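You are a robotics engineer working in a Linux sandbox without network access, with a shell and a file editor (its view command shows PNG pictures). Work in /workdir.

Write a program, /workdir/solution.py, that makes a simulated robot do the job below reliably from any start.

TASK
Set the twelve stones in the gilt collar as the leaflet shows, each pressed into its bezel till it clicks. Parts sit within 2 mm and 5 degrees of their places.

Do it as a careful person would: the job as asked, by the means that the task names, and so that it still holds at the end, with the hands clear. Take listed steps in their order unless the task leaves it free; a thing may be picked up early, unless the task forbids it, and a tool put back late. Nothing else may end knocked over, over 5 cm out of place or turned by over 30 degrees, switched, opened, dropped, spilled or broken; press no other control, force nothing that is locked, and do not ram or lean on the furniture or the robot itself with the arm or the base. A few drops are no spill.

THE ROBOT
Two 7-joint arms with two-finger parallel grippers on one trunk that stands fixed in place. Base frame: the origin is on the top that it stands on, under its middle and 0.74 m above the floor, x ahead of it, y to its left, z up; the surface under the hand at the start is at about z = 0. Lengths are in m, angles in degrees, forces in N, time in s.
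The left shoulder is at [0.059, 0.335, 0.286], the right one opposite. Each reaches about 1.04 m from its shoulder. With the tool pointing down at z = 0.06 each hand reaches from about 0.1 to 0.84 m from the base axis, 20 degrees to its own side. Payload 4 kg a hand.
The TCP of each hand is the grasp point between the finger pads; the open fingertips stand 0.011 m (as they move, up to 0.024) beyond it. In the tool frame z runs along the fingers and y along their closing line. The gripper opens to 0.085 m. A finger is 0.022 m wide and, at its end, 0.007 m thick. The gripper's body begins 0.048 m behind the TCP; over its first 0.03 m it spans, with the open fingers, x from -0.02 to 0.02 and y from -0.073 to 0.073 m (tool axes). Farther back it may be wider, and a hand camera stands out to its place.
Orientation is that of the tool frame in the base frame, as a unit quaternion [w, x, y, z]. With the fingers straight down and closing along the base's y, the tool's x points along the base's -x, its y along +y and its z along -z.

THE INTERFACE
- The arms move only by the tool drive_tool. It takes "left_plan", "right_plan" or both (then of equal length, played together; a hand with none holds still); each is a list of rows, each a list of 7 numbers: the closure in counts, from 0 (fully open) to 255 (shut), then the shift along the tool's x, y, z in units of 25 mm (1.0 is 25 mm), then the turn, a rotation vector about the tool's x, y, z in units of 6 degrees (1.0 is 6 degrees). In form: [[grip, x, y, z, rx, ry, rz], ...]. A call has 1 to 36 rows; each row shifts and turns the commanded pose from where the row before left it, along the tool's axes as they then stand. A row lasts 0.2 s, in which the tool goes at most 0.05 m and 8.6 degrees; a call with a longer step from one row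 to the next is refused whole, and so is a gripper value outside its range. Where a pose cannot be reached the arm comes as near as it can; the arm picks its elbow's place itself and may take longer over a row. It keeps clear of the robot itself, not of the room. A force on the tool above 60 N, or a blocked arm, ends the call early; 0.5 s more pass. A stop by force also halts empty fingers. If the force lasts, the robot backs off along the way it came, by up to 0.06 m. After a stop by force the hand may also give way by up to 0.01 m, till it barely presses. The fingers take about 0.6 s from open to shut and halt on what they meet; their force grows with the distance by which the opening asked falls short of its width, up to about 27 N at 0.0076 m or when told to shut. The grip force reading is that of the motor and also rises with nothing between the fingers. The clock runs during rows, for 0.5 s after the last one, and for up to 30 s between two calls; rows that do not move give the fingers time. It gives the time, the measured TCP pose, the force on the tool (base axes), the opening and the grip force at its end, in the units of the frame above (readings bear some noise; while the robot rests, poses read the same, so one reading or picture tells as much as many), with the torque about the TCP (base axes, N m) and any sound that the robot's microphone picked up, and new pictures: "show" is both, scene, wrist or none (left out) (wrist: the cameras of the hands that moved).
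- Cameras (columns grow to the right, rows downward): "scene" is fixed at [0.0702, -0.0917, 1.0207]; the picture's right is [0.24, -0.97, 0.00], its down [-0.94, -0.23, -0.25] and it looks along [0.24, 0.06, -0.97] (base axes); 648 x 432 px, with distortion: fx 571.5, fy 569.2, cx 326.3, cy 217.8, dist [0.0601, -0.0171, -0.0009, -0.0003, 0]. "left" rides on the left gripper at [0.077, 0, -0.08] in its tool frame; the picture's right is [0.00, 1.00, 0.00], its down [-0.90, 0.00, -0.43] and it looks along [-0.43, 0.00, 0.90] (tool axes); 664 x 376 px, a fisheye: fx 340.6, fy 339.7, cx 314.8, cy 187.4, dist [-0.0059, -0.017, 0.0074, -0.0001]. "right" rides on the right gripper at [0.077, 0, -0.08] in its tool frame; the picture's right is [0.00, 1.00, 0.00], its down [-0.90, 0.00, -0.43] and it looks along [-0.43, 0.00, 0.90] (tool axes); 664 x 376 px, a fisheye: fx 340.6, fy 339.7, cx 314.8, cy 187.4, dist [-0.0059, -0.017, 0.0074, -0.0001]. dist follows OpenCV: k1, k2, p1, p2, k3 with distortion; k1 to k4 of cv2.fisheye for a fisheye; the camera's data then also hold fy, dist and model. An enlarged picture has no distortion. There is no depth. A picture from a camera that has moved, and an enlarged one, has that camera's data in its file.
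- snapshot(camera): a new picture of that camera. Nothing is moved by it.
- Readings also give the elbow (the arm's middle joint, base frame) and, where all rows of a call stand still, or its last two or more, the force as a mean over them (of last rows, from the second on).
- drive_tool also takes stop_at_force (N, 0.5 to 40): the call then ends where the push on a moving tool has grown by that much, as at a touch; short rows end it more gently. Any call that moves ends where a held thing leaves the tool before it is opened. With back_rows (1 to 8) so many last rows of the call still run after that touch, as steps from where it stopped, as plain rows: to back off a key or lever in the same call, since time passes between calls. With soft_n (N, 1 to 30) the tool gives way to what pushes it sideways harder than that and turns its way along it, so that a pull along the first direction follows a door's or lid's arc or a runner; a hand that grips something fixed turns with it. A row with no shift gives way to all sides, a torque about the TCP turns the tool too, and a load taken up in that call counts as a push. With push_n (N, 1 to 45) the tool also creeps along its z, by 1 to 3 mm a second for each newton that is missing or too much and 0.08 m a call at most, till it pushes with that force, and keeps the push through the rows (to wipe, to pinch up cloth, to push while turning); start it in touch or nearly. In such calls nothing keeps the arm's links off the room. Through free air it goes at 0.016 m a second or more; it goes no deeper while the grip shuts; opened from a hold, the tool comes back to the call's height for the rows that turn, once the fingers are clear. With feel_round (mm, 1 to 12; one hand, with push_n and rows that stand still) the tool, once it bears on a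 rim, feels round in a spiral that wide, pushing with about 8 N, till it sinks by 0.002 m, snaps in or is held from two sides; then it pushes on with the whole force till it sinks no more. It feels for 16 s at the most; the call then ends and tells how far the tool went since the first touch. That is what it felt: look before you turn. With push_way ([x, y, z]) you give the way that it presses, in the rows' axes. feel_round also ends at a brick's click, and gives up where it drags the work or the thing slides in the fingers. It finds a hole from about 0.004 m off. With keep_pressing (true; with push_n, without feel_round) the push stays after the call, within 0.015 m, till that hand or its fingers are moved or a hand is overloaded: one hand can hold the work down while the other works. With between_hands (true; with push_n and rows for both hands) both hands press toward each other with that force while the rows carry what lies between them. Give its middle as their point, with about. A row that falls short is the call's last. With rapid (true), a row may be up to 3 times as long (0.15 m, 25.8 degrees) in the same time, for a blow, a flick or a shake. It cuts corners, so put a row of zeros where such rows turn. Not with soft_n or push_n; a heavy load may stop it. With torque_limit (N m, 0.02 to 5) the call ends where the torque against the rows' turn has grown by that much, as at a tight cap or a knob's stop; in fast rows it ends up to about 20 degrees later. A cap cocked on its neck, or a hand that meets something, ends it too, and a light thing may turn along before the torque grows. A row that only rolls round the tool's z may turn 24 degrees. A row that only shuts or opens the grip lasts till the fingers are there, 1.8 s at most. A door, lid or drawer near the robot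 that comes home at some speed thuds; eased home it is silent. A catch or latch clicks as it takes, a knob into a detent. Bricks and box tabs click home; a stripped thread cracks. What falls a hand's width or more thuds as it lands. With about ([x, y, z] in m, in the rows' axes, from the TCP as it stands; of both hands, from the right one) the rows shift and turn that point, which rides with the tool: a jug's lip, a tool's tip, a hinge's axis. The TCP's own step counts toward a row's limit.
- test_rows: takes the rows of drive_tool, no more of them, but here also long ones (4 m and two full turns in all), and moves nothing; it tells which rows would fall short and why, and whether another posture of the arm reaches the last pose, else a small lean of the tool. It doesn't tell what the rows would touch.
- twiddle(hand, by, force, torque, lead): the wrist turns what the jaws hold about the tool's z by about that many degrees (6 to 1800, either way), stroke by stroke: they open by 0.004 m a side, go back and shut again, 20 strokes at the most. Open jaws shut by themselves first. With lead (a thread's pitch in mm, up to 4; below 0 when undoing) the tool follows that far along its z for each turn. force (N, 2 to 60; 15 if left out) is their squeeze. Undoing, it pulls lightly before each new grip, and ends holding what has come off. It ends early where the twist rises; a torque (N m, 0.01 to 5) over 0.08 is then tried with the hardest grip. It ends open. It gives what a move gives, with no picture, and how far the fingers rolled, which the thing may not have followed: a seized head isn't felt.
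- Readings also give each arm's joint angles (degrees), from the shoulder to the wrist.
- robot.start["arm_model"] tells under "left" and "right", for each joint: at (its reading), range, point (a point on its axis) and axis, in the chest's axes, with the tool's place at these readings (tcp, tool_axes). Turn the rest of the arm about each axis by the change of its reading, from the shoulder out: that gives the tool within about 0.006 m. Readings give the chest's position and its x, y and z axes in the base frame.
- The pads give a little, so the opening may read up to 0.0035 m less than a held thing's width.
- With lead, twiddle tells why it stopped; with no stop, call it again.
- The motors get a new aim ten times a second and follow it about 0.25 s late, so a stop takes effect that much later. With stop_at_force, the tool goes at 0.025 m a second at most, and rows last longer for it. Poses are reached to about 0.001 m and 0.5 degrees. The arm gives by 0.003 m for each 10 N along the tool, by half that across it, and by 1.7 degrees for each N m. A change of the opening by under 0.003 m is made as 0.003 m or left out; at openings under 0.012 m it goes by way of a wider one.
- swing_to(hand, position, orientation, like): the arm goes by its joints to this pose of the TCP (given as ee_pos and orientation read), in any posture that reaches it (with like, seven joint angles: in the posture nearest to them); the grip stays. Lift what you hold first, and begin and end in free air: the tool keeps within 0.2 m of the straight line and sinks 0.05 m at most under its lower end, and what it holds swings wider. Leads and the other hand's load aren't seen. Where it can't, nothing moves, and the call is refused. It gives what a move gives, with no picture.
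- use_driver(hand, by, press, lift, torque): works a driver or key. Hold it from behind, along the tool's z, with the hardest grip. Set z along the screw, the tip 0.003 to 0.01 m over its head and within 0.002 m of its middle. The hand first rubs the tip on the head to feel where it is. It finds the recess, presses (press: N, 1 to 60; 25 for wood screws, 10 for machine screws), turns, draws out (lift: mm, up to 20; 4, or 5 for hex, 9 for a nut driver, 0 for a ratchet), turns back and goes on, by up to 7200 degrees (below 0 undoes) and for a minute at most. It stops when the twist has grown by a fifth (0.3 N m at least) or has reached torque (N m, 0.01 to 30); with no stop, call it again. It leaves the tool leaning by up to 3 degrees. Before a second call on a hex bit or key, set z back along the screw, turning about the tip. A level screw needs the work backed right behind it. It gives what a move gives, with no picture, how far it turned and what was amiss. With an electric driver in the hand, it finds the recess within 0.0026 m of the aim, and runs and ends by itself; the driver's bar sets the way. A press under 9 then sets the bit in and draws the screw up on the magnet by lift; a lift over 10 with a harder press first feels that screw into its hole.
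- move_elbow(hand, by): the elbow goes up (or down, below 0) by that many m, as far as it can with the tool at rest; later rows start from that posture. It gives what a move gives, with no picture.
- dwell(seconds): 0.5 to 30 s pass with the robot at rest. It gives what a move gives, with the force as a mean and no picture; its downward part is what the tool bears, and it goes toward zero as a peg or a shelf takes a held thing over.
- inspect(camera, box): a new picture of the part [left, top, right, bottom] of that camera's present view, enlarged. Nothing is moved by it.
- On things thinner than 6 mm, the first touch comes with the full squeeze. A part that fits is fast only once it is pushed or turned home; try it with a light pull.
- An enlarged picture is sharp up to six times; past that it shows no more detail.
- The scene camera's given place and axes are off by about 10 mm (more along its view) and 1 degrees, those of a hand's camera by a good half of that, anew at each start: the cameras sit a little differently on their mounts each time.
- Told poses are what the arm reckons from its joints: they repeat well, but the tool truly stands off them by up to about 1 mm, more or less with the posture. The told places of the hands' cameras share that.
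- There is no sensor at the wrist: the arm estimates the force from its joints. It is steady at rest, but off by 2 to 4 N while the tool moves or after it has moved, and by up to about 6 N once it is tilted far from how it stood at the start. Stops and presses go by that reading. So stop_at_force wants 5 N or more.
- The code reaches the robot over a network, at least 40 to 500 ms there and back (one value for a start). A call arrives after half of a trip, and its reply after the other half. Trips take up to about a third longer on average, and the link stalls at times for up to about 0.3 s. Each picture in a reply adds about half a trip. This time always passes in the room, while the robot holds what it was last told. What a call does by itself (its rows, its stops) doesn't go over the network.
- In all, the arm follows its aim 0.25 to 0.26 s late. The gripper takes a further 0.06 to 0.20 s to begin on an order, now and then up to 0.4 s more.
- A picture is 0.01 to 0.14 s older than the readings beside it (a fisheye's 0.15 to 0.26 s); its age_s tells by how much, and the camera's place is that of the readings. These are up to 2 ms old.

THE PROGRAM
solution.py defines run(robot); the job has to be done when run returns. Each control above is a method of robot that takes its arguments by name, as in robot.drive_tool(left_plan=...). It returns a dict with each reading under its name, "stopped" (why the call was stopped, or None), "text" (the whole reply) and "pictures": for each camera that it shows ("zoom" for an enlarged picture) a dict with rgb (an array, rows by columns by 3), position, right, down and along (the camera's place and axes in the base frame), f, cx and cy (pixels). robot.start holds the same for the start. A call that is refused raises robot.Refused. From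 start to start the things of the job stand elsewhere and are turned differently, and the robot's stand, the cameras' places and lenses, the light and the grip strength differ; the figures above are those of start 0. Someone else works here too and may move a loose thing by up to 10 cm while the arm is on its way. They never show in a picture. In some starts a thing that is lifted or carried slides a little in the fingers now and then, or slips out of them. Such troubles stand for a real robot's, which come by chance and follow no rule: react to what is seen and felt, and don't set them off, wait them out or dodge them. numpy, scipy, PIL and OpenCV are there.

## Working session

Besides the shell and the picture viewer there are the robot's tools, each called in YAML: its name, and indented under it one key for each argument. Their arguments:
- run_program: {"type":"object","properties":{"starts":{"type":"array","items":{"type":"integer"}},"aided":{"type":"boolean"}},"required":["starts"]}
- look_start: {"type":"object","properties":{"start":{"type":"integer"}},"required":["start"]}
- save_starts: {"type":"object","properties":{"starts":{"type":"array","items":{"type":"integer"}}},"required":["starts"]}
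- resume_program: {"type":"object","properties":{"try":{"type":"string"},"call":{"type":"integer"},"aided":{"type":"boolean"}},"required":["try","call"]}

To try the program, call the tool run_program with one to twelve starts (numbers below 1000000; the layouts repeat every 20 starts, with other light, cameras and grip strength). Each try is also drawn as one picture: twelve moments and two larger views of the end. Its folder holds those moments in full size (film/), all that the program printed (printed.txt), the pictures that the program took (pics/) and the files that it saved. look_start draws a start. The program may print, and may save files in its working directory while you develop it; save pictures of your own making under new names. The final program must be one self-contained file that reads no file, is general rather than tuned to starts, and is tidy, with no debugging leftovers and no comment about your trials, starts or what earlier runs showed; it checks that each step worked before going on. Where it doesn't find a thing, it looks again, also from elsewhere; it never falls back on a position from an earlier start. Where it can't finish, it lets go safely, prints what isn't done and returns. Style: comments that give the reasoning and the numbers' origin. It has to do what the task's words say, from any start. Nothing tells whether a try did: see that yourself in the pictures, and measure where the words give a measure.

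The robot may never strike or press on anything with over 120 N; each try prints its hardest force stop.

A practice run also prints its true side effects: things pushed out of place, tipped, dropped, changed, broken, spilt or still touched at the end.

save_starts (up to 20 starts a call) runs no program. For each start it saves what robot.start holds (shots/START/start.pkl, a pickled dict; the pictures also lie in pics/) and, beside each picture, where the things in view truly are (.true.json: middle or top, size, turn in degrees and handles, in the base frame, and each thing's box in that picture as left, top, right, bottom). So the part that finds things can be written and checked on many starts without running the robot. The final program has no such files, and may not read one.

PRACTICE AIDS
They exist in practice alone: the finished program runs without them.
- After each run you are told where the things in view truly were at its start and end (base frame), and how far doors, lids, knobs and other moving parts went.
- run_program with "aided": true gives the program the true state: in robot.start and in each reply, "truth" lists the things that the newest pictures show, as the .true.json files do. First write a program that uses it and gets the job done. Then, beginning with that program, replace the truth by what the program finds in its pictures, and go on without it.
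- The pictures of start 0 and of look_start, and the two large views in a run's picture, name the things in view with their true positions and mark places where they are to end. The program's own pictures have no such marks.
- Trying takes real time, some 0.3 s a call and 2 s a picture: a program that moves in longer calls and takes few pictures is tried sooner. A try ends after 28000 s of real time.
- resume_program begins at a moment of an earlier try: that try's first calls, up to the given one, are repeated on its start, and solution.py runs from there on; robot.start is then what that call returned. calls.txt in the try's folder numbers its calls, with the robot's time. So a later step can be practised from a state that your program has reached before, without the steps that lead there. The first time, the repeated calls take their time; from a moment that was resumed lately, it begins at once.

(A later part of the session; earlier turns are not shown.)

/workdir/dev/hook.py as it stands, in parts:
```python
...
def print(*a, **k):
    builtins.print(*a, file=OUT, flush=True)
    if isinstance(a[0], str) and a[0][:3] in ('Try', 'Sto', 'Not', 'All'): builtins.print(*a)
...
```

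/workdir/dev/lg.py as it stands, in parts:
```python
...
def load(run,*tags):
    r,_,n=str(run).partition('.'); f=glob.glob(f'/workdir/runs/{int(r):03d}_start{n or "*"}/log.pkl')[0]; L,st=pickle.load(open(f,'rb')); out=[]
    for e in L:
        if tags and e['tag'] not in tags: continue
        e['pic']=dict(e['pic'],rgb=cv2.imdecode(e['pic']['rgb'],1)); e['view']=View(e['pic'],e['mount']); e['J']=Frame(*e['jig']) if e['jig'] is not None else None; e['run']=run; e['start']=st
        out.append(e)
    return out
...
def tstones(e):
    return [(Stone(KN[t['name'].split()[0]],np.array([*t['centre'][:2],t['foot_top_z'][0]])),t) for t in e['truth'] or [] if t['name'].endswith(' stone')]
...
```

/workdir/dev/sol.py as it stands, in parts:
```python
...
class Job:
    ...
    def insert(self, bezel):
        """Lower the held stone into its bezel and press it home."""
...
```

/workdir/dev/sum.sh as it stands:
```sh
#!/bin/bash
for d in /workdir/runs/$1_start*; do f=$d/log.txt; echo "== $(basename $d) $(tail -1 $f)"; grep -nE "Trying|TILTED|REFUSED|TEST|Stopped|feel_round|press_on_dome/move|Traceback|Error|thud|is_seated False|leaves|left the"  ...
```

run_program:
  starts: [34,54,31,38,59,23,24,26,28,30,35,37]
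  aided: true

```text
start 34: the program ran to its end; ended at 532 s after 308 calls; force stops 0; side effects: none; picture: runs/016_start34/film.png
truly, at the start (base frame, m): teal stone middle [0.197, -0.218, 0.009], turned -59.0 degrees; red stone middle [0.017, -0.085, 0.009], turned -53.0 degrees; blue stone middle [0.423, 0.163, 0.008], turned 171.0 degrees; green stone middle [0.226, 0.222, 0.008], turned 32.0 degrees; blue stone middle [0.065, 0.039, 0.008], turned -31.0 degrees; green stone middle [0.171, 0.231, 0.008], turned 169.0 degrees; white stone middle [0.364, 0.223, 0.007], turned 90.0 degrees; white stone middle [0.46, 0.075, 0.007], turned -32.0 degrees; white stone middle [0.273, -0.183, 0.007], turned -27.0 degrees; white stone middle [0.356, -0.101, 0.007], turned 164.0 degrees; white stone middle [0.294, 0.311, 0.007], turned -75.0 degrees; leaflet middle [0.444, -0.19, 0.133], turned -134.0 degrees; gilt collar middle [0.264, 0.005, 0.019], turned -135.0 degrees; green bead stock jar middle [0.742, 0.063, 0.054], turned -140.0 degrees
truly, at the end (base frame, m): teal stone middle [0.225, 0.043, 0.028], turned -30.0 degrees; red stone middle [0.255, 0.063, 0.028], turned 126.0 degrees; blue stone middle [0.2, -0.018, 0.027], turned 6.0 degrees; green stone middle [0.206, -0.045, 0.027], turned -44.0 degrees; red stone middle [0.205, 0.013, 0.028], turned -107.0 degrees; blue stone middle [0.287, 0.067, 0.027], turned -91.0 degrees; green stone middle [0.314, 0.061, 0.027], turned -177.0 degrees; white stone middle [0.176, 0.036, 0.026], turned 45.0 degrees; white stone middle [0.168, -0.003, 0.026], turned -3.0 degrees; white stone middle [0.272, 0.1, 0.026], turned -27.0 degrees; white stone middle [0.198, 0.071, 0.026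], turned 164.0 degrees; white stone middle [0.233, 0.092, 0.026], turned -15.0 degrees; gilt collar middle [0.264, 0.004, 0.019], turned -136.0 degrees; leaflet middle [0.444, -0.19, 0.133], turned -134.0 degrees; leaflet middle [-0.033, -0.66, 0.133], turned -135.0 degrees; brass finial middle [-0.233, -0.46, 0.158], turned -135.0 degrees
All twelve stones are set.

start 54: the program ran to its end; ended at 557 s after 305 calls; force stops 0; side effects: none; picture: runs/016_start54/film.png
truly, at the start (base frame, m): teal stone middle [0.197, -0.218, 0.009], turned -59.0 degrees; blue stone middle [0.423, 0.163, 0.008], turned 171.0 degrees; green stone middle [0.226, 0.222, 0.008], turned 32.0 degrees; blue stone middle [0.065, 0.039, 0.008], turned -31.0 degrees; green stone middle [0.171, 0.231, 0.008], turned 169.0 degrees; white stone middle [0.364, 0.223, 0.007], turned 90.0 degrees; white stone middle [0.46, 0.075, 0.007], turned -32.0 degrees; white stone middle [0.273, -0.183, 0.007], turned -27.0 degrees; white stone middle [0.356, -0.101, 0.007], turned 164.0 degrees; white stone middle [0.294, 0.311, 0.007], turned -75.0 degrees; leaflet middle [0.444, -0.19, 0.133], turned -134.0 degrees; green bead stock jar middle [0.742, 0.063, 0.054], turned -140.0 degrees; gilt collar middle [0.264, 0.005, 0.019], turned -135.0 degrees
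truly, at the end (base frame, m): teal stone middle [0.225, 0.043, 0.028], turned -29.0 degrees; red stone middle [0.255, 0.063, 0.028], turned 142.0 degrees; blue stone middle [0.201, -0.019, 0.027], turned -9.0 degrees; green stone middle [0.208, -0.046, 0.027], turned -43.0 degrees; red stone middle [0.206, 0.013, 0.028], turned -106.0 degrees; blue stone middle [0.286, 0.068, 0.027], turned -90.0 degrees; green stone middle [0.314, 0.062, 0.027], turned -161.0 degrees; white stone middle [0.176, 0.035, 0.026], turned 46.0 degrees; white stone middle [0.169, -0.004, 0.026], turned -2.0 degrees; white stone middle [0.271, 0.1, 0.026], turned -28.0 degrees; white stone middle [0.198, 0.07, 0.026], turned 165.0 degrees; white stone middle [0.232, 0.092, 0.026], turned -15.0 degrees; gilt collar middle [0.265, 0.005, 0.019], turned -134.0 degrees; leaflet middle [0.444, -0.19, 0.133], turned -134.0 degrees; brass finial middle [-0.233, -0.46, 0.158], turned -135.0 degrees; silver fluted bead middle [-0.233, -0.46, 0.141], turned -135.0 degrees
All twelve stones are set.

start 31: the program ran to its end; ended at 618 s after 358 calls; force stops 0; side effects: none; picture: runs/016_start31/film.png
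truly, at the start (base frame, m): teal stone middle [0.301, -0.241, 0.009], turned -66.0 degrees; red stone middle [0.121, 0.009, 0.009], turned 3.0 degrees; blue stone middle [0.177, 0.179, 0.008], turned -140.0 degrees; green stone middle [0.328, 0.213, 0.008], turned -54.0 degrees; red stone middle [0.421, -0.31, 0.009], turned 166.0 degrees; blue stone middle [0.159, -0.295, 0.008], turned 73.0 degrees; green stone middle [0.172, 0.25, 0.008], turned -66.0 degrees; white stone middle [0.377, 0.198, 0.007], turned 143.0 degrees; white stone middle [0.425, -0.021, 0.007], turned -95.0 degrees; white stone middle [0.174, -0.202, 0.007], turned 78.0 degrees; white stone middle [0.209, -0.22, 0.007], turned 70.0 degrees; white stone middle [0.118, 0.248, 0.007], turned 170.0 degrees; leaflet middle [0.544, -0.01, 0.133], turned -90.0 degrees; green bead stock jar middle [0.58, 0.37, 0.054], turned -94.0 degrees; gilt collar middle [0.283, -0.01, 0.019], turned -90.0 degrees
truly, at the end (base frame, m): teal stone middle [0.227, -0.011, 0.028], turned -65.0 degrees; red stone middle [0.234, 0.024, 0.028], turned 64.0 degrees; blue stone middle [0.255, -0.071, 0.027], turned -65.0 degrees; green stone middle [0.279, -0.086, 0.027], turned -173.0 degrees; red stone middle [0.236, -0.046, 0.028], turned -118.0 degrees; blue stone middle [0.253, 0.05, 0.027], turned 58.0 degrees; green stone middle [0.276, 0.065, 0.027], turned -6.0 degrees; white stone middle [0.222, -0.084, 0.026], turned 173.0 degrees; white stone middle [0.199, -0.052, 0.026], turned -83.0 degrees; white stone middle [0.189, -0.012, 0.026], turned 108.0 degrees; white stone middle [0.197, 0.028, 0.026], turned 54.0 degrees; white stone middle [0.219, 0.062, 0.026], turned 140.0 degrees; gilt collar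 middle [0.283, -0.01, 0.019], turned -89.0 degrees; leaflet middle [0.544, -0.01, 0.133], turned -90.0 degrees
All twelve stones are set.

start 38: the program ran to its end; ended at 574 s after 326 calls; force stops 0; side effects: none; picture: runs/016_start38/film.png
truly, at the start (base frame, m): teal stone middle [0.364, -0.105, 0.009], turned -131.0 degrees; red stone middle [0.512, -0.233, 0.009], turned -42.0 degrees; blue stone middle [0.459, 0.309, 0.008], turned -53.0 degrees; green stone middle [0.142, 0.138, 0.008], turned -37.0 degrees; red stone middle [0.14, -0.032, 0.009], turned 127.0 degrees; blue stone middle [0.452, -0.185, 0.008], turned 17.0 degrees; green stone middle [0.212, 0.266, 0.008], turned 9.0 degrees; white stone middle [0.139, 0.298, 0.007], turned 130.0 degrees; white stone middle [0.164, 0.367, 0.007], turned 48.0 degrees; white stone middle [0.537, -0.175, 0.007], turned 146.0 degrees; white stone middle [0.438, -0.134, 0.007], turned -67.0 degrees; white stone middle [0.48, 0.261, 0.007], turned -6.0 degrees; leaflet middle [0.638, 0.11, 0.133], turned -87.0 degrees; gilt collar middle [0.383, 0.09, 0.019], turned -90.0 degrees; green bead stock jar middle [0.68, 0.47, 0.054], turned -94.0 degrees; scrap tray middle [0.39, -0.39, 0.012], turned -90.0 degrees
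truly, at the end (base frame, m): teal stone middle [0.329, 0.09, 0.028], turned -117.0 degrees; red stone middle [0.337, 0.126, 0.028], turned 92.0 degrees; blue stone middle [0.356, 0.151, 0.027], turned -38.0 degrees; green stone middle [0.378, 0.014, 0.027], turned -68.0 degrees; red stone middle [0.336, 0.055, 0.028], turned 37.0 degrees; blue stone middle [0.354, 0.029, 0.027], turned 91.0 degrees; green stone middle [0.38, 0.165, 0.027], turned -81.0 degrees; white stone middle [0.323, 0.164, 0.026], turned 130.0 degrees; white stone middle [0.3, 0.131, 0.026], turned -103.0 degrees; white stone middle [0.321, 0.017, 0.026], turned -139.0 degrees; white stone middle [0.299, 0.051, 0.026], turned -5.0 degrees; white stone middle [0.291, 0.091, 0.026], turned 24.0 degrees; gilt collar middle [0.384, 0.09, 0.019], turned -91.0 degrees; leaflet middle [0.638, 0.11, 0.133], turned -87.0 degrees
All twelve stones are set.

start 59: the program ran to its end; ended at 507 s after 303 calls; force stops 0; side effects: none; picture: runs/016_start59/film.png
truly, at the start (base frame, m): teal stone middle [0.202, -0.228, 0.009], turned -126.0 degrees; red stone middle [0.179, -0.039, 0.009], turned 174.0 degrees; blue stone middle [0.544, 0.243, 0.008], turned -6.0 degrees; green stone middle [0.309, -0.203, 0.008], turned -175.0 degrees; red stone middle [0.22, -0.362, 0.009], turned 122.0 degrees; blue stone middle [0.374, -0.198, 0.008], turned 115.0 degrees; green stone middle [0.431, 0.233, 0.008], turned 48.0 degrees; white stone middle [0.23, -0.179, 0.007], turned 160.0 degrees; white stone middle [0.342, 0.199, 0.007], turned -160.0 degrees; white stone middle [0.21, -0.076, 0.007], turned 87.0 degrees; white stone middle [0.202, 0.098, 0.007], turned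 -65.0 degrees; white stone middle [0.364, 0.236, 0.007], turned 147.0 degrees; gilt collar middle [0.383, -0.01, 0.019], turned -90.0 degrees; leaflet middle [0.642, -0.028, 0.133], turned -93.0 degrees; scrap tray middle [0.39, -0.49, 0.012], turned -90.0 degrees
truly, at the end (base frame, m): teal stone middle [0.328, -0.01, 0.028], turned -101.0 degrees; red stone middle [0.336, 0.025, 0.028], turned -66.0 degrees; blue stone middle [0.354, -0.071, 0.027], turned -112.0 degrees; green stone middle [0.379, 0.065, 0.027], turned -115.0 degrees; red stone middle [0.336, -0.045, 0.028], turned -148.0 degrees; blue stone middle [0.355, 0.051, 0.027], turned -155.0 degrees; green stone middle [0.378, -0.086, 0.027], turned -57.0 degrees; white stone middle [0.299, 0.03, 0.026], turned -169.0 degrees; white stone middle [0.299, -0.05, 0.026], turned 95.0 degrees; white stone middle [0.322, 0.063, 0.026], turned 132.0 degrees; white stone middle [0.29, -0.01, 0.026], turned 100.0 degrees; white stone middle [0.321, -0.083, 0.026], turned 57.0 degrees; gilt collar middle [0.384, -0.01, 0.019], turned -90.0 degrees; leaflet middle [0.642, -0.028, 0.133], turned -93.0 degrees; brass finial middle [0.36, -0.69, 0.158], turned -90.0 degrees; silver fluted bead middle [0.36, -0.69, 0.141], turned -90.0 degrees
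Trying again: the teal stone is not between the fingers.
All twelve stones are set.

start 23: the program ran to its end; ended at 602 s after 303 calls; force stops 0; side effects: none; picture: runs/016_start23/film.png
truly, at the start (base frame, m): teal stone middle [0.419, -0.294, 0.009], turned -50.0 degrees; red stone middle [0.439, -0.238, 0.009], turned 143.0 degrees; blue stone middle [0.448, 0.195, 0.008], turned 176.0 degrees; green stone middle [0.301, 0.119, 0.008], turned -67.0 degrees; red stone middle [0.239, -0.292, 0.009], turned -165.0 degrees; blue stone middle [0.475, -0.167, 0.008], turned 148.0 degrees; green stone middle [0.257, 0.257, 0.008], turned 143.0 degrees; white stone middle [0.178, -0.169, 0.007], turned -171.0 degrees; white stone middle [0.114, -0.047, 0.007], turned -157.0 degrees; white stone middle [0.366, -0.287, 0.007], turned -81.0 degrees; white stone middle [0.159, -0.269, 0.007], turned -80.0 degrees; white stone middle [0.15, 0.091, 0.007], turned -160.0 degrees; leaflet middle [0.594, -0.06, 0.133], turned -90.0 degrees; green bead stock jar middle [0.63, 0.32, 0.054], turned -94.0 degrees; gilt collar middle [0.333, -0.06, 0.019], turned -90.0 degrees
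truly, at the end (base frame, m): teal stone middle [0.279, -0.059, 0.028], turned 9.0 degrees; red stone middle [0.286, -0.095, 0.028], turned 128.0 degrees; blue stone middle [0.306, 0.001, 0.027], turned -109.0 degrees; green stone middle [0.329, -0.135, 0.027], turned 38.0 degrees; red stone middle [0.287, -0.024, 0.028], turned -106.0 degrees; blue stone middle [0.305, -0.12, 0.027], turned 102.0 degrees; green stone middle [0.33, 0.016, 0.027], turned 142.0 degrees; white stone middle [0.25, -0.019, 0.026], turned -126.0 degrees; white stone middle [0.249, -0.099, 0.026], turned 173.0 degrees; white stone middle [0.272, -0.133, 0.026], turned -6.0 degrees; white stone middle [0.273, 0.014, 0.026], turned -36.0 degrees; white stone middle [0.241, -0.059, 0.026], turned 35.0 degrees; gilt collar middle [0.334, -0.06, 0.019], turned -90.0 degrees; leaflet middle [0.594, -0.06, 0.133], turned -90.0 degrees; brass finial middle [0.31, -0.74, 0.158], turned -90.0 degrees; silver fluted bead middle [0.31, -0.74, 0.141], turned -90.0 degrees
All twelve stones are set.

start 24: the program ran to its end; ended at 483 s after 304 calls; force stops 0; side effects: none; picture: runs/016_start24/film.png
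truly, at the start (base frame, m): teal stone middle [0.105, 0.006, 0.009], turned -136.0 degrees; red stone middle [0.293, -0.21, 0.009], turned -178.0 degrees; blue stone middle [0.212, 0.211, 0.008], turned 174.0 degrees; green stone middle [0.387, 0.19, 0.008], turned 53.0 degrees; red stone middle [0.086, -0.096, 0.009], turned 126.0 degrees; blue stone middle [0.419, -0.046, 0.008], turned -164.0 degrees; green stone middle [0.418, 0.039, 0.008], turned -140.0 degrees; white stone middle [0.139, 0.07, 0.007], turned -147.0 degrees; white stone middle [0.141, 0.183, 0.007], turned 177.0 degrees; white stone middle [0.236, -0.252, 0.007], turned -96.0 degrees; white stone middle [0.381, -0.24, 0.007], turned -119.0 degrees; white stone middle [0.049, 0.175, 0.007], turned -8.0 degrees; leaflet middle [0.544, -0.01, 0.133], turned -90.0 degrees; green bead stock jar middle [0.58, 0.37, 0.054], turned -94.0 degrees; gilt collar middle [0.283, -0.01, 0.019], turned -90.0 degrees
truly, at the end (base frame, m): teal stone middle [0.229, -0.011, 0.028], turned 178.0 degrees; red stone middle [0.236, -0.046, 0.028], turned 107.0 degrees; blue stone middle [0.255, 0.05, 0.027], turned -141.0 degrees; green stone middle [0.279, -0.086, 0.027], turned 38.0 degrees; red stone middle [0.236, 0.025, 0.028], turned 66.0 degrees; blue stone middle [0.255, -0.071, 0.028], turned 106.0 degrees; green stone middle [0.278, 0.065, 0.027], turned -65.0 degrees; white stone middle [0.2, -0.051, 0.026], turned -177.0 degrees; white stone middle [0.199, 0.029, 0.026], turned -153.0 degrees; white stone middle [0.222, 0.063, 0.026], turned -140.0 degrees; white stone middle [0.222, -0.084, 0.026], turned -74.0 degrees; white stone middle [0.191, -0.011, 0.026], turned 22.0 degrees; gilt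 collar middle [0.284, -0.01, 0.019], turned -90.0 degrees; leaflet middle [0.544, -0.01, 0.133], turned -90.0 degrees; brass finial middle [0.26, -0.69, 0.158], turned -90.0 degrees; silver fluted bead middle [0.26, -0.69, 0.141], turned -90.0 degrees
All twelve stones are set.

start 26: the program ran to its end; ended at 510 s after 289 calls; force stops 0; side effects: none; picture: runs/016_start26/film.png
truly, at the start (base frame, m): teal stone middle [0.456, -0.252, 0.009], turned -60.0 degrees; red stone middle [0.4, -0.295, 0.009], turned -157.0 degrees; blue stone middle [0.384, 0.194, 0.008], turned 150.0 degrees; green stone middle [0.361, 0.132, 0.008], turned 29.0 degrees; red stone middle [0.2, -0.139, 0.009], turned 27.0 degrees; blue stone middle [0.464, -0.327, 0.008], turned -105.0 degrees; green stone middle [0.283, 0.169, 0.008], turned 163.0 degrees; white stone middle [0.138, 0.047, 0.007], turned -76.0 degrees; white stone middle [0.18, 0.231, 0.007], turned 70.0 degrees; white stone middle [0.385, -0.249, 0.007], turned 113.0 degrees; white stone middle [0.233, -0.332, 0.007], turned 177.0 degrees; white stone middle [0.426, 0.175, 0.007], turned -131.0 degrees; leaflet middle [0.644, -0.06, 0.133], turned -90.0 degrees; gilt collar middle [0.383, -0.06, 0.019], turned -90.0 degrees; scrap tray middle [0.39, -0.54, 0.012], turned -90.0 degrees; green bead stock jar middle [0.68, 0.32, 0.054], turned -94.0 degrees
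truly, at the end (base frame, m): teal stone middle [0.328, -0.06, 0.028], turned -15.0 degrees; red stone middle [0.336, -0.095, 0.028], turned -52.0 degrees; blue stone middle [0.354, -0.121, 0.027], turned 30.0 degrees; green stone middle [0.379, 0.015, 0.027], turned 89.0 degrees; red stone middle [0.336, -0.025, 0.028], turned 102.0 degrees; blue stone middle [0.355, 0.001, 0.027], turned -45.0 degrees; green stone middle [0.378, -0.136, 0.027], turned 88.0 degrees; white stone middle [0.299, -0.02, 0.026], turned -121.0 degrees; white stone middle [0.29, -0.06, 0.026], turned 69.0 degrees; white stone middle [0.321, -0.133, 0.026], turned 143.0 degrees; white stone middle [0.322, 0.013, 0.026], turned -108.0 degrees; white stone middle [0.299, -0.1, 0.026], turned -162.0 degrees; gilt collar middle [0.384, -0.06, 0.019], turned -90.0 degrees; leaflet middle [0.644, -0.06, 0.133], turned -90.0 degrees; orange faceted bead middle [0.36, -0.74, 0.128], turned -90.0 degrees; brass bell middle [0.36, -0.74, 0.077], turned -90.0 degrees
All twelve stones are set.

start 28: the program ran to its end; ended at 487 s after 309 calls; force stops 0; side effects: none; picture: runs/016_start28/film.png
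truly, at the start (base frame, m): teal stone middle [0.141, -0.264, 0.009], turned 125.0 degrees; red stone middle [0.416, -0.223, 0.009], turned 122.0 degrees; blue stone middle [0.412, 0.303, 0.008], turned 40.0 degrees; green stone middle [0.323, 0.212, 0.008], turned 38.0 degrees; red stone middle [0.222, -0.023, 0.009], turned -62.0 degrees; blue stone middle [0.335, -0.288, 0.008], turned 81.0 degrees; green stone middle [0.239, -0.13, 0.008], turned -114.0 degrees; white stone middle [0.371, 0.176, 0.007], turned 55.0 degrees; white stone middle [0.416, 0.219, 0.007], turned -62.0 degrees; white stone middle [0.473, -0.179, 0.007], turned -10.0 degrees; white stone middle [0.325, -0.162, 0.007], turned 5.0 degrees; white stone middle [0.17, 0.053, 0.007], turned -167.0 degrees; leaflet middle [0.646, 0.02, 0.133], turned -91.0 degrees; scrap tray middle [0.39, -0.49, 0.012], turned -90.0 degrees; gilt collar middle [0.383, -0.01, 0.019], turned -90.0 degrees; brass finial middle [0.36, -0.69, 0.158], turned -90.0 degrees
truly, at the end (base frame, m): teal stone middle [0.329, -0.011, 0.028], turned 141.0 degrees; red stone middle [0.337, -0.046, 0.028], turned 78.0 degrees; blue stone middle [0.354, 0.05, 0.027], turned -50.0 degrees; green stone middle [0.378, 0.065, 0.027], turned 98.0 degrees; red stone middle [0.336, 0.024, 0.028], turned 50.0 degrees; blue stone middle [0.356, -0.072, 0.027], turned 52.0 degrees; green stone middle [0.38, -0.086, 0.027], turned -144.0 degrees; white stone middle [0.321, 0.062, 0.026], turned 25.0 degrees; white stone middle [0.299, 0.028, 0.026], turned -77.0 degrees; white stone middle [0.3, -0.052, 0.026], turned 35.0 degrees; white stone middle [0.323, -0.085, 0.026], turned 20.0 degrees; white stone middle [0.291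, -0.012, 0.026], turned -137.0 degrees; gilt collar middle [0.384, -0.01, 0.019], turned -89.0 degrees; leaflet middle [0.646, 0.02, 0.133], turned -91.0 degrees; brass finial middle [0.36, -0.69, 0.158], turned -90.0 degrees; silver fluted bead middle [0.36, -0.69, 0.141], turned -90.0 degrees
All twelve stones are set.

start 30: the program ran to its end; ended at 531 s after 290 calls; force stops 0; side effects: none; picture: runs/016_start30/film.png
truly, at the start (base frame, m): teal stone middle [0.13, -0.032, 0.009], turned -141.0 degrees; red stone middle [0.177, -0.154, 0.009], turned -108.0 degrees; blue stone middle [0.358, 0.329, 0.008], turned -89.0 degrees; green stone middle [0.171, 0.112, 0.008], turned -2.0 degrees; red stone middle [0.36, -0.211, 0.009], turned -130.0 degrees; blue stone middle [0.344, -0.15, 0.008], turned 13.0 degrees; green stone middle [0.26, 0.262, 0.008], turned -61.0 degrees; white stone middle [0.444, 0.382, 0.007], turned -106.0 degrees; white stone middle [0.304, 0.208, 0.007], turned 176.0 degrees; white stone middle [0.17, 0.147, 0.007], turned 78.0 degrees; white stone middle [0.371, -0.267, 0.007], turned 129.0 degrees; white stone middle [0.083, 0.149, 0.007], turned 161.0 degrees; gilt collar middle [0.333, 0.04, 0.019], turned -90.0 degrees; leaflet middle [0.572, 0.107, 0.133], turned -87.0 degrees; green bead stock jar middle [0.63, 0.42, 0.054], turned -94.0 degrees
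truly, at the end (base frame, m): teal stone middle [0.279, 0.041, 0.028], turned -156.0 degrees; red stone middle [0.287, 0.076, 0.028], turned -34.0 degrees; blue stone middle [0.306, 0.101, 0.027], turned -179.0 degrees; green stone middle [0.33, 0.116, 0.027], turned 27.0 degrees; red stone middle [0.286, 0.005, 0.028], turned -11.0 degrees; blue stone middle [0.305, -0.02, 0.027], turned -92.0 degrees; green stone middle [0.328, -0.035, 0.027], turned -151.0 degrees; white stone middle [0.273, 0.114, 0.026], turned 134.0 degrees; white stone middle [0.249, 0.001, 0.026], turned -124.0 degrees; white stone middle [0.25, 0.081, 0.026], turned 63.0 degrees; white stone middle [0.271, -0.032, 0.026], turned -141.0 degrees; white stone middle [0.241, 0.041, 0.026], turned -170.0 degrees; gilt collar middle [0.334, 0.04, 0.019], turned -91.0 degrees; leaflet middle [0.572, 0.107, 0.133], turned -87.0 degrees; brass finial middle [0.31, -0.64, 0.158], turned -90.0 degrees; silver fluted bead middle [0.31, -0.64, 0.141], turned -90.0 degrees
All twelve stones are set.

start 35: the program ran to its end; ended at 575 s after 333 calls; force stops 0; side effects: none; picture: runs/016_start35/film.png
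truly, at the start (base frame, m): teal stone middle [0.365, -0.244, 0.009], turned 43.0 degrees; red stone middle [0.289, -0.294, 0.009], turned -120.0 degrees; blue stone middle [0.131, 0.025, 0.008], turned 31.0 degrees; green stone middle [0.174, 0.066, 0.008], turned 170.0 degrees; red stone middle [0.412, -0.314, 0.009], turned 107.0 degrees; green stone middle [0.321, 0.21, 0.008], turned 172.0 degrees; white stone middle [0.222, -0.206, 0.007], turned -171.0 degrees; white stone middle [0.162, -0.046, 0.007], turned 145.0 degrees; white stone middle [0.254, -0.408, 0.007], turned -99.0 degrees; white stone middle [0.111, -0.187, 0.007], turned -127.0 degrees; white stone middle [0.238, 0.095, 0.007], turned 57.0 degrees; leaflet middle [0.587, -0.107, 0.133], turned -88.0 degrees; green bead stock jar middle [0.63, 0.32, 0.054], turned -94.0 degrees; scrap tray middle [0.34, -0.54, 0.012], turned -90.0 degrees; gilt collar middle [0.333, -0.06, 0.019], turned -90.0 degrees
truly, at the end (base frame, m): teal stone middle [0.279, -0.058, 0.028], turned 87.0 degrees; red stone middle [0.287, -0.023, 0.028], turned -45.0 degrees; blue stone middle [0.303, -0.12, 0.027], turned 18.0 degrees; green stone middle [0.33, 0.016, 0.027], turned -131.0 degrees; red stone middle [0.285, -0.094, 0.028], turned 106.0 degrees; blue stone middle [0.306, 0.002, 0.027], turned 31.0 degrees; green stone middle [0.327, -0.135, 0.027], turned 97.0 degrees; white stone middle [0.27, -0.132, 0.026], turned -155.0 degrees; white stone middle [0.25, -0.018, 0.026], turned 160.0 degrees; white stone middle [0.273, 0.015, 0.026], turned 5.0 degrees; white stone middle [0.248, -0.098, 0.026], turned -113.0 degrees; white stone middle [0.241, -0.058, 0.026], turned 153.0 degrees; gilt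 collar middle [0.334, -0.06, 0.019], turned -91.0 degrees; leaflet middle [0.587, -0.107, 0.133], turned -88.0 degrees; brass finial middle [0.31, -0.74, 0.158], turned -90.0 degrees; silver fluted bead middle [0.31, -0.74, 0.141], turned -90.0 degrees
All twelve stones are set.

start 37: the program ran to its end; ended at 586 s after 346 calls; force stops 0; side effects: none; picture: runs/016_start37/film.png
truly, at the start (base frame, m): teal stone middle [0.26, -0.171, 0.009], turned 7.0 degrees; red stone middle [0.118, 0.2, 0.009], turned 9.0 degrees; blue stone middle [0.173, 0.224, 0.008], turned -26.0 degrees; green stone middle [0.277, 0.249, 0.008], turned 157.0 degrees; red stone middle [0.093, -0.109, 0.009], turned 76.0 degrees; blue stone middle [0.14, -0.134, 0.008], turned -31.0 degrees; green stone middle [0.271, 0.298, 0.008], turned 170.0 degrees; white stone middle [0.103, 0.245, 0.007], turned 160.0 degrees; white stone middle [0.249, 0.42, 0.007], turned 48.0 degrees; white stone middle [0.113, -0.238, 0.007], turned -105.0 degrees; white stone middle [0.119, -0.067, 0.007], turned -165.0 degrees; white stone middle [0.391, 0.219, 0.007], turned 48.0 degrees; green bead stock jar middle [0.58, 0.42, 0.054], turned -94.0 degrees; leaflet middle [0.534, 0.034, 0.133], turned -89.0 degrees; gilt collar middle [0.283, 0.04, 0.019], turned -90.0 degrees
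truly, at the end (base frame, m): teal stone middle [0.227, 0.041, 0.028], turned 54.0 degrees; red stone middle [0.235, 0.076, 0.028], turned 53.0 degrees; blue stone middle [0.252, -0.02, 0.027], turned -102.0 degrees; green stone middle [0.275, -0.036, 0.027], turned 175.0 degrees; red stone middle [0.234, 0.006, 0.028], turned -14.0 degrees; blue stone middle [0.255, 0.101, 0.027], turned 17.0 degrees; green stone middle [0.279, 0.115, 0.027], turned -131.0 degrees; white stone middle [0.189, 0.042, 0.026], turned -5.0 degrees; white stone middle [0.199, 0.082, 0.026], turned -12.0 degrees; white stone middle [0.222, 0.115, 0.026], turned -120.0 degrees; white stone middle [0.197, 0.002, 0.026], turned 133.0 degrees; white stone middle [0.218, -0.032, 0.026], turned 138.0 degrees; gilt collar middle [0.282, 0.04, 0.019], turned -91.0 degrees; leaflet middle [0.534, 0.034, 0.133], turned -89.0 degrees; orange faceted bead middle [0.26, -0.64, 0.128], turned -90.0 degrees; brass bell middle [0.26, -0.64, 0.077], turned -90.0 degrees
All twelve stones are set.
```

```bash
cd /workdir; dev/sum.sh 016 170; grep -n -B8 -A14 "Trying" runs/016_start59/log.txt | cut -c1-230
```

```text
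== 016_start23 All twelve stones are set.
1.5 1.8 1.5 1.7 1.6 1.5 1.5 1.8 1.77 1.6 1.99 1.8 
0.58 0.55 0.56 0.59 0.7 0.63 0.6 0.51 0.71 0.62 0.67 0.67 
25 s 15 s 15 s 25 s 25 s 15 s 25 s 15 s 15 s 15 s 15 s 25 s 
== 016_start24 All twelve stones are set.
292:   > is_seated False
293:   > is_seated False
294:   > is_seated False
295:   > is_seated False
1.51 1.61 1.6 1.31 1.8 2.0 1.74 1.4 1.7 1.9 1.6 1.59 
0.7 0.49 0.66 0.55 0.66 0.71 0.67 0.7 0.71 0.68 0.68 0.7 
25 s 15 s 25 s 25 s HEARD pop 15 s 15 s 25 s 15 s 15 s 15 s 15 s 15 s 
== 016_start26 All twelve stones are set.
276:   > is_seated False
277:   > is_seated False
279:   > is_seated False
1.7 1.6 1.7 1.51 1.5 1.8 1.5 1.7 1.8 1.5 2.0 1.7 
0.57 0.58 0.58 0.53 0.67 0.68 0.67 0.66 0.68 0.66 0.68 0.58 
25 s 15 s 25 s 25 s 15 s 15 s 15 s 15 s 15 s 15 s 15 s 25 s 
== 016_start28 All twelve stones are set.
111:120 210 fill/insert/rest l 8 {'push_n': 10, 'feel_round': 3} [0.3337 0.029  0.0507] F [0.3, -0.2, 2.1] w 0.0248 35.2 q [69, 38, 31, 115, -34, 35, -74] STOP stopped in
302:   > is_seated False
303:   > is_seated False
304:   > is_seated False
305:   > is_seated False
308:   > is_seated False
1.9 2.0 3.5 1.8 1.9 1.9 1.5 1.4 1.6 1.2 1.6 2.0 
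0.75 0.53 0.68 0.56 0.74 0.68 0.74 0.52 0.67 0.71 0.69 0.55 
25 s 25 s 15 s 25 s 25 s 25 s s 25 s 25 s 25 s 25 s 25 s 
== 016_start30 All twelve stones are set.
1.8 1.7 1.5 2.0 1.6 1.4 1.92 1.5 1.4 1.5 1.6 1.8 
0.55 0.56 0.53 0.62 0.72 0.67 0.61 0.57 0.67 0.71 0.69 0.72 
25 s 25 s 15 s 25 s 15 s s 25 s 25 s 15 s 15 s 15 s 15 s 
== 016_start31 All twelve stones are set.
343:   > is_seated False
344:   > is_seated False
345:   > is_seated False
346:   > is_seated False
351:   > is_seated False
1.4 1.8 1.5 1.8 1.7 1.9 1.5 1.4 1.6 1.8 1.7 1.8 
0.62 0.57 0.65 0.65 0.6 0.68 0.69 0.7 0.71 0.65 0.67 0.71 
25 s 25 s 15 s 25 s 25 s 25 s 25 s 25 s 15 s 25 s 25 s 25 s 
== 016_start34 All twelve stones are set.
303:   > is_seated False
304:   > is_seated False
1.8 1.81 1.91 1.61 1.9 1.71 1.6 1.3 1.5 1.82 1.6 1.5 
0.68 0.56 0.46 0.55 0.65 0.47 0.59 0.62 0.66 0.7 0.74 0.71 
25 s 25 s 25 s 25 s 25 s 15 s 25 s 15 s 25 s 15 s s 15 s 
== 016_start35 All twelve stones are set.
123:128 238 insert/press_on_dome/move l 5  [ 0.3053 -0.1194  0.0686] F [-0.4, -0.1, -0.3] w 0.0255 0.0 q [32, 56, -54, 90, 50, 61, 125]  
125:130 242 insert/press_on_dome/move l 11 {'stop_at_force': 6} [ 0.3047 -0.1204  0.0599] F [0.3, -0.6, 2.1] w 0.0 30.8 q [32, 57, -54, 90, 51, 60, 125] STOP stopped in r
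219:223 391 insert/press_on_dome/move l 5  [ 0.272  -0.1312  0.0675] F [1.0, 0.1, 0.7] w 0.0198 0.0 q [84, 45, 32, 93, -29, 50, -146]  
221:225 395 insert/press_on_dome/move l 12 {'stop_at_force': 6} [ 0.2709 -0.1319  0.0584] F [1.3, 0.9, 3.3] w 0.0 31.0 q [84, 46, 31, 93, -30, 49, -146] STOP stopped in r
269:269 470 insert/press_on_dome/move l 5  [ 0.2412 -0.057   0.0654] F [0.7, 0.0, 1.3] w 0.0198 0.1 q [36, 45, -45, 108, 44, 46, 76]  
271:271 474 insert/press_on_dome/move l 10 {'stop_at_force': 6} [ 0.2419 -0.0582  0.0584] F [-0.3, 0.4, 2.3] w 0.0 30.7 q [36, 45, -44, 108, 44, 46, 75] STOP stopped in r
337:   > is_seated False
1.6 1.5 1.4 -0.61 1.7 1.6 2.0 0.19 1.61 0.1 1.41 1.57 
0.74 0.61 0.64 0.63 0.66 0.62 0.64 0.59 0.64 0.69 0.68 0.72 
25 s 25 s 25 s 20 s 25 s 25 s 25 s 32 s 25 s 20 s 25 s 15 s 
== 016_start37 All twelve stones are set.
60:66 128 fill/insert/rest l 8 {'push_n': 10, 'feel_round': 3} [0.2274 0.0416 0.0509] F [0.2, -1.8, 1.4] w 0.0296 28.5 q [55, 30, -6, 127, 6, 22, -95] STOP stopped in row
331:   > is_seated False
4.7 1.8 1.8 1.6 1.4 0.2 1.4 1.41 1.4 1.7 1.4 1.6 
0.68 0.56 0.64 0.61 0.67 0.66 0.66 0.57 0.64 0.7 0.67 0.6 
15 s 15 s 25 s 15 s 25 s 25 s 25 s 15 s 15 s 25 s 15 s 15 s 
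== 016_start38 All twelve stones are set.
314:   > is_seated False
1.69 1.8 1.6 1.9 1.7 1.4 1.7 2.0 1.3 1.7 1.6 1.6 
0.75 0.57 0.65 0.69 0.61 0.71 0.62 0.57 0.7 0.64 0.7 0.59 
25 s 15 s 25 s 25 s 15 s 25 s 25 s 15 s 15 s 15 s 15 s 25 s 
== 016_start54 All twelve stones are set.
286:   > is_seated False
287:   > is_seated False
292:   > is_seated False
1.6 1.7 1.62 1.4 1.8 1.6 1.4 1.4 1.5 1.7 1.6 1.6 
0.69 0.57 0.56 0.55 0.67 0.5 0.64 0.67 0.67 0.72 0.7 0.7 
15 s 15 s 15 s 15 s 25 s 15 s 15 s 15 s 25 s 15 s 15 s 15 s 
== 016_start59 All twelve stones are set.
52:Trying again: the teal stone is not between the fingers.
294:   > is_seated False
300:   > is_seated False
1.7 1.7 1.6 1.7 1.4 1.89 1.3 1.7 1.5 1.61 1.6 1.5 
0.7 0.58 0.62 0.6 0.67 0.65 0.66 0.54 0.71 0.67 0.68 0.66 
25 s 25 s 25 s 25 s 25 s 25 s 25 s 15 s 25 s 25 s 25 s 25 s 
44-   > measure_felt 1.0
45-   > fit_mount (array([-4.7303,  2.5768, -0.6568, -3.726 , -1.1128,  1.5557]), array([ 0.3819, -0.0101, -0.4946]), 1.001588214758722)
46-52 107 pick/open_to/rest l 1  [ 0.4094 -0.0152  0.1918] F [0.3, -1.4, 0.7] w 0.0423 0.0 q [63, 29, 25, 93, -11, 57, -26]  
47-54 111 reach/reach/go l 11  [ 0.2026 -0.2273  0.0741] F [0.0, 0.1, 0.0] w 0.0423 0.1 q [85, 50, 19, 76, -17, 57, -48]  
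48-   > stones_in [('teal', [191, -220, 0]), ('white', [229, -180, 0])]
49-57 113 reach/reach/go l 2  [ 0.1915 -0.2201  0.0735] F [-0.7, -0.5, 1.1] w 0.0423 0.1 q [87, 48, 19, 79, -17, 55, -49]  
50-58 116 fill/pick/move l 10 {'stop_at_force': 8} [ 0.1918 -0.2198  0.0266] F [0.4, -0.5, 0.6] w 0.0423 0.0 q [86, 52, 17, 80, -18, 50, -48]  
51-59 117 pick/shut/rest l 1  [ 0.1917 -0.2201  0.0273] F [0.5, 0.2, 0.0] w 0.0 25.4 q [86, 52, 17, 80, -18, 50, -49]  
52:Trying again: the teal stone is not between the fingers.
53-60 118 empty_hand/open_to/rest l 1  [ 0.1917 -0.2201  0.0272] F [0.5, 0.3, 0.1] w 0.006 0.1 q [86, 52, 17, 80, -18, 50, -49]  
54-61 120 empty_hand/rise/move l 3  [ 0.1912 -0.2203  0.0763] F [0.1, 0.3, -0.3] w 0.006 0.3 q [86, 48, 18, 79, -16, 56, -50]  
55-62 121 survey/open_to/rest l 1  [ 0.1911 -0.22    0.076 ] F [0.4, -0.2, 0.2] w 0.0852 0.0 q [86, 48, 18, 79, -16, 56, -50]  
56-64 128 reach/reach/go l 27  [ 0.246  -0.2203  0.1612] F [0.3, -0.9, 0.0] w 0.0852 0.1 q [52, 52, -29, 60, 8, 77, 107]  
57-   > stones_in [('teal', [159, -195, 0]), ('red', [218, -363, 0]), ('green', [308, -204, 0]), ('blue', [373, -199, 0]), ('white', [229, -178, 0]), ('white', [210, -76, 0]), ('red', [179, -38, 0])]
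58-   > choose ('teal', array([ 0.1595, -0.1948,  0.    ]), 'left')
59-66 131 pick/open_to/rest l 1  [ 0.2459 -0.2202  0.1617] F [0.4, -1.1, -0.3] w 0.042 0.0 q [52, 52, -29, 60, 8, 77, 107]  
60-68 134 reach/reach/go l 7  [ 0.1595 -0.1954  0.0742] F [-1.3, -0.2, 0.9] w 0.042 0.1 q [68, 47, -20, 85, 18, 52, 87]  
61-   > stones_in [('teal', [160, -195, 0])]
62-71 137 reach/reach/go l 2  [ 0.1596 -0.1951  0.0746] F [-1.3, -0.2, 0.6] w 0.042 0.1 q [67, 46, -20, 85, 18, 52, 87]  
63-72 140 fill/pick/move l 10 {'stop_at_force': 8} [ 0.1592 -0.1952  0.0286] F [0.7, -0.2, 1.8] w 0.042 0.0 q [68, 51, -19, 86, 20, 46, 85]  
64-73 141 pick/shut/rest l 1  [ 0.1594 -0.1949  0.0287] F [0.1, -0.4, 1.4] w 0.03 32.8 q [68, 50, -19, 87, 20, 46, 85]  
65-74 143 fill/pick/move l 3  [ 0.1592 -0.195   0.0754] F [1.0, -0.3, 0.0] w 0.03 32.7 q [67, 46, -21, 86, 19, 52, 86]  
66-76 147 reach/reach/go l 15  [0.3473 0.0044 0.0755] F [1.0, -0.6, 0.1] w 0.03 32.6 q [38, 36, -15, 107, 13, 39, 89]  
```

```bash
cd /workdir; grep -n -B16 -A22 "HEARD pop" runs/016_start24/log.txt | cut -c1-250; grep -l "HEARD pop" runs/*/log.txt; grep -ho "HEARD.*" runs/*/log.txt | sort | uniq -c; python3 - <<'E'
import sys; sys.path.insert(0,'dev')
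from lg import *
L=load('16.24')
for s,t in tstones(L[-1]): print(t['name'],t['centre'],t['foot_top_z'],t['tilt'])
E
```

```text
114-   > choose ('blue', array([ 0.4192, -0.0455,  0.    ]), 'left')
115-123 199 pick/open_to/rest l 1  [0.2356 0.025  0.0861] F [0.5, -0.3, -0.7] w 0.0328 0.0 q [24, 38, -51, 121, 44, 43, 16]  
116-125 202 reach/reach/go l 11  [ 0.4255 -0.0452  0.0745] F [1.9, -0.2, -0.4] w 0.0328 0.1 q [14, 60, -62, 87, 55, 67, 94]  
117-   > stones_in [('blue', [419, -46, 0])]
118-128 204 reach/reach/go l 2  [ 0.4252 -0.0453  0.0748] F [1.9, -0.2, -0.3] w 0.0328 0.0 q [14, 60, -62, 87, 55, 67, 94]  
119-129 206 fill/pick/move l 10 {'stop_at_force': 8} [ 0.4252 -0.0458  0.0281] F [1.4, 0.7, -0.4] w 0.0328 0.0 q [16, 64, -59, 88, 60, 63, 91]  
120-130 208 pick/shut/rest l 1  [ 0.4252 -0.0459  0.0281] F [1.2, 0.9, -0.5] w 0.0209 33.0 q [16, 64, -59, 88, 60, 63, 91]  
121-131 209 fill/pick/move l 3  [ 0.4257 -0.0456  0.0748] F [0.5, 0.5, -0.7] w 0.0209 32.8 q [15, 60, -61, 87, 55, 67, 93]  
122-133 212 reach/reach/go l 13  [ 0.2544 -0.0921  0.0741] F [0.7, 0.7, 0.4] w 0.0209 32.5 q [26, 65, -76, 100, 67, 73, 150]  
123-   > fit_bezel (array([-0.85, -2.  ]), 0.55, 'held', array([ 5.4956, -0.252 , 28.09  ]))
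124-135 214 _run_code/fill/insert l 4  [ 0.2541 -0.0777  0.0551] F [0.4, 0.7, 0.5] w 0.0209 32.1 q [25, 66, -74, 103, 69, 71, 149]  
125-136 217 fill/insert/move l 10 {'stop_at_force': 6} [ 0.2542 -0.0778  0.048 ] F [0.0, 0.8, 1.6] w 0.0209 32.3 q [25, 66, -74, 103, 70, 70, 148] STOP stopped in row 10 (left hand): the force on the tool changed by as much as was asked; the commande
126-   > height_of 1.31
127-137 219 insert/press/rest l 8 {'push_n': 15} [ 0.2543 -0.0779  0.0478] F [-0.6, 4.2, 14.0] w 0.0209 32.6 q [26, 66, -73, 103, 69, 70, 148]  
128-   > height_of 1.13
129-138 221 insert/press/rest l 8 {'push_n': 25} [ 0.2543 -0.0778  0.0471] F [-1.5, 7.7, 26.7] w 0.0209 32.6 q [26, 66, -73, 103, 70, 70, 148]  HEARD snap
130:139 222 fill/insert/press l 2  [ 0.2544 -0.0781  0.0482] F [-0.7, 3.9, 12.6] w 0.0209 33.3 q [26, 66, -73, 103, 69, 70, 148]  HEARD pop
131-140 223 insert/open_to/rest l 1  [ 0.2544 -0.0781  0.0483] F [0.1, 0.8, 0.9] w 0.0264 0.0 q [25, 66, -73, 103, 69, 70, 148]  
132-141 224 insert/rise/move l 2  [ 0.2539 -0.0775  0.0838] F [-0.8, 0.7, -0.3] w 0.0264 0.0 q [24, 63, -76, 102, 65, 72, 151]  
133-   > choose ('blue', array([0.2126, 0.212 , 0.    ]), 'right')
134-142 231 go/swing_to_one/swing l swing  [0.2769 0.259  0.368 ] F [1.0, -0.2, -0.2] w 0.0264 0.0 q [-40, -26, -43, 108, -7, 82, 132]  
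135-143 234 go/swing_to_one/swing l swing  [0.0599 0.7097 0.4196] F [0.4, 0.1, -1.1] w 0.0264 0.2 q [-83, 9, 9, 76, -1, 95, 152]  
136-144 235 reach/go/move l 1  [0.06   0.7096 0.4201] F [0.3, 0.2, -1.0] w 0.0264 0.1 q [-83, 9, 9, 76, -1, 95, 152]  
137-145 236 pick/open_to/rest r 1  [ 0.0606 -0.7106  0.42  ] F [0.6, -0.9, 0.0] w 0.0348 0.0 q [-36, 18, 77, 77, -17, 99, -130]  
138-146 241 go/swing_to_one/swing r swing  [ 0.1001 -0.5404  0.3434] F [1.2, -1.2, 0.6] w 0.0348 0.1 q [-29, -18, 10, 119, 27, 84, -103]  
139-147 244 go/swing_to_one/swing r swing  [ 0.1827 -0.1316  0.2183] F [0.0, -1.6, 1.6] w 0.0348 0.0 q [13, -9, -35, 131, -10, 51, -148]  
140-148 248 go/swing_to_one/swing r swing  [0.2124 0.2119 0.0751] F [0.4, -1.7, 1.1] w 0.0348 0.1 q [63, 50, -21, 78, 19, 55, -88]  
141-149 249 reach/go/move r 1  [0.2125 0.2119 0.0752] F [0.3, -1.8, 1.1] w 0.0348 0.0 q [63, 50, -21, 78, 19, 55, -88]  
142-   > stones_in [('blue', [211, 212, 0])]
143-152 251 reach/reach/go r 3  [0.211 0.212 0.075] F [0.7, -1.1, 0.6] w 0.0348 0.1 q [63, 49, -21, 79, 19, 55, -88]  
144-153 254 fill/pick/move r 10 {'stop_at_force': 8} [0.2111 0.2117 0.0283] F [0.8, -1.2, 1.2] w 0.0348 0.1 q [64, 53, -19, 80, 20, 50, -89]  
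145-154 255 pick/shut/rest r 1  [0.2111 0.2117 0.0283] F [0.6, -1.2, 1.6] w 0.0209 32.8 q [64, 53, -19, 80, 20, 50, -89]  
146-155 256 fill/pick/move r 3  [0.2112 0.2114 0.0742] F [0.4, -0.9, -0.2] w 0.0209 32.7 q [63, 49, -20, 79, 18, 55, -88]  
147-157 260 reach/reach/go r 11  [0.2429 0.0397 0.0747] F [0.4, -0.7, 0.2] w 0.0209 33.2 q [42, 38, -32, 110, 29, 41, -46]  
148-   > fit_bezel (array([-2.35, -1.5 ]), 0.66, 'held', array([ 0.5504, -0.8514, 28.2938]))
149-159 261 _run_code/fill/insert r 4  [0.2519 0.0481 0.0553] F [1.5, -0.4, 0.1] w 0.0209 33.9 q [43, 41, -30, 109, 31, 39, -47]  
150-160 264 fill/insert/move r 10 {'stop_at_force': 6} [0.2518 0.0488 0.0487] F [0.6, -0.4, 0.9] w 0.0209 32.6 q [43, 41, -29, 109, 31, 38, -47] STOP stopped in row 9 (right hand): the force on the tool changed by as much as was asked; the commanded 
151-   > height_of 1.8
152-161 266 insert/press/rest r 8 {'push_n': 15} [0.252  0.0491 0.0474] F [-0.2, -4.0, 14.9] w 0.0209 32.8 q [43, 41, -29, 109, 32, 38, -47]  HEARD snap
runs/016_start24/log.txt
      1 HEARD pop
    298 HEARD snap
teal stone [0.229, -0.011, 0.028] [0.019, 0.037] 0
red stone [0.236, -0.046, 0.028] [0.019, 0.036] 0
blue stone [0.255, 0.05, 0.027] [0.019, 0.035] 0
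green stone [0.279, -0.086, 0.027] [0.019, 0.034] 0
red stone [0.236, 0.025, 0.028] [0.019, 0.036] 0
blue stone [0.255, -0.071, 0.028] [0.02, 0.036] 0
green stone [0.278, 0.065, 0.027] [0.019, 0.034] 0
white stone [0.2, -0.051, 0.026] [0.019, 0.034] 0
white stone [0.199, 0.029, 0.026] [0.019, 0.034] 0
white stone [0.222, 0.063, 0.026] [0.019, 0.034] 0
white stone [0.222, -0.084, 0.026] [0.019, 0.034] 0
white stone [0.191, -0.011, 0.026] [0.019, 0.034] 0
```

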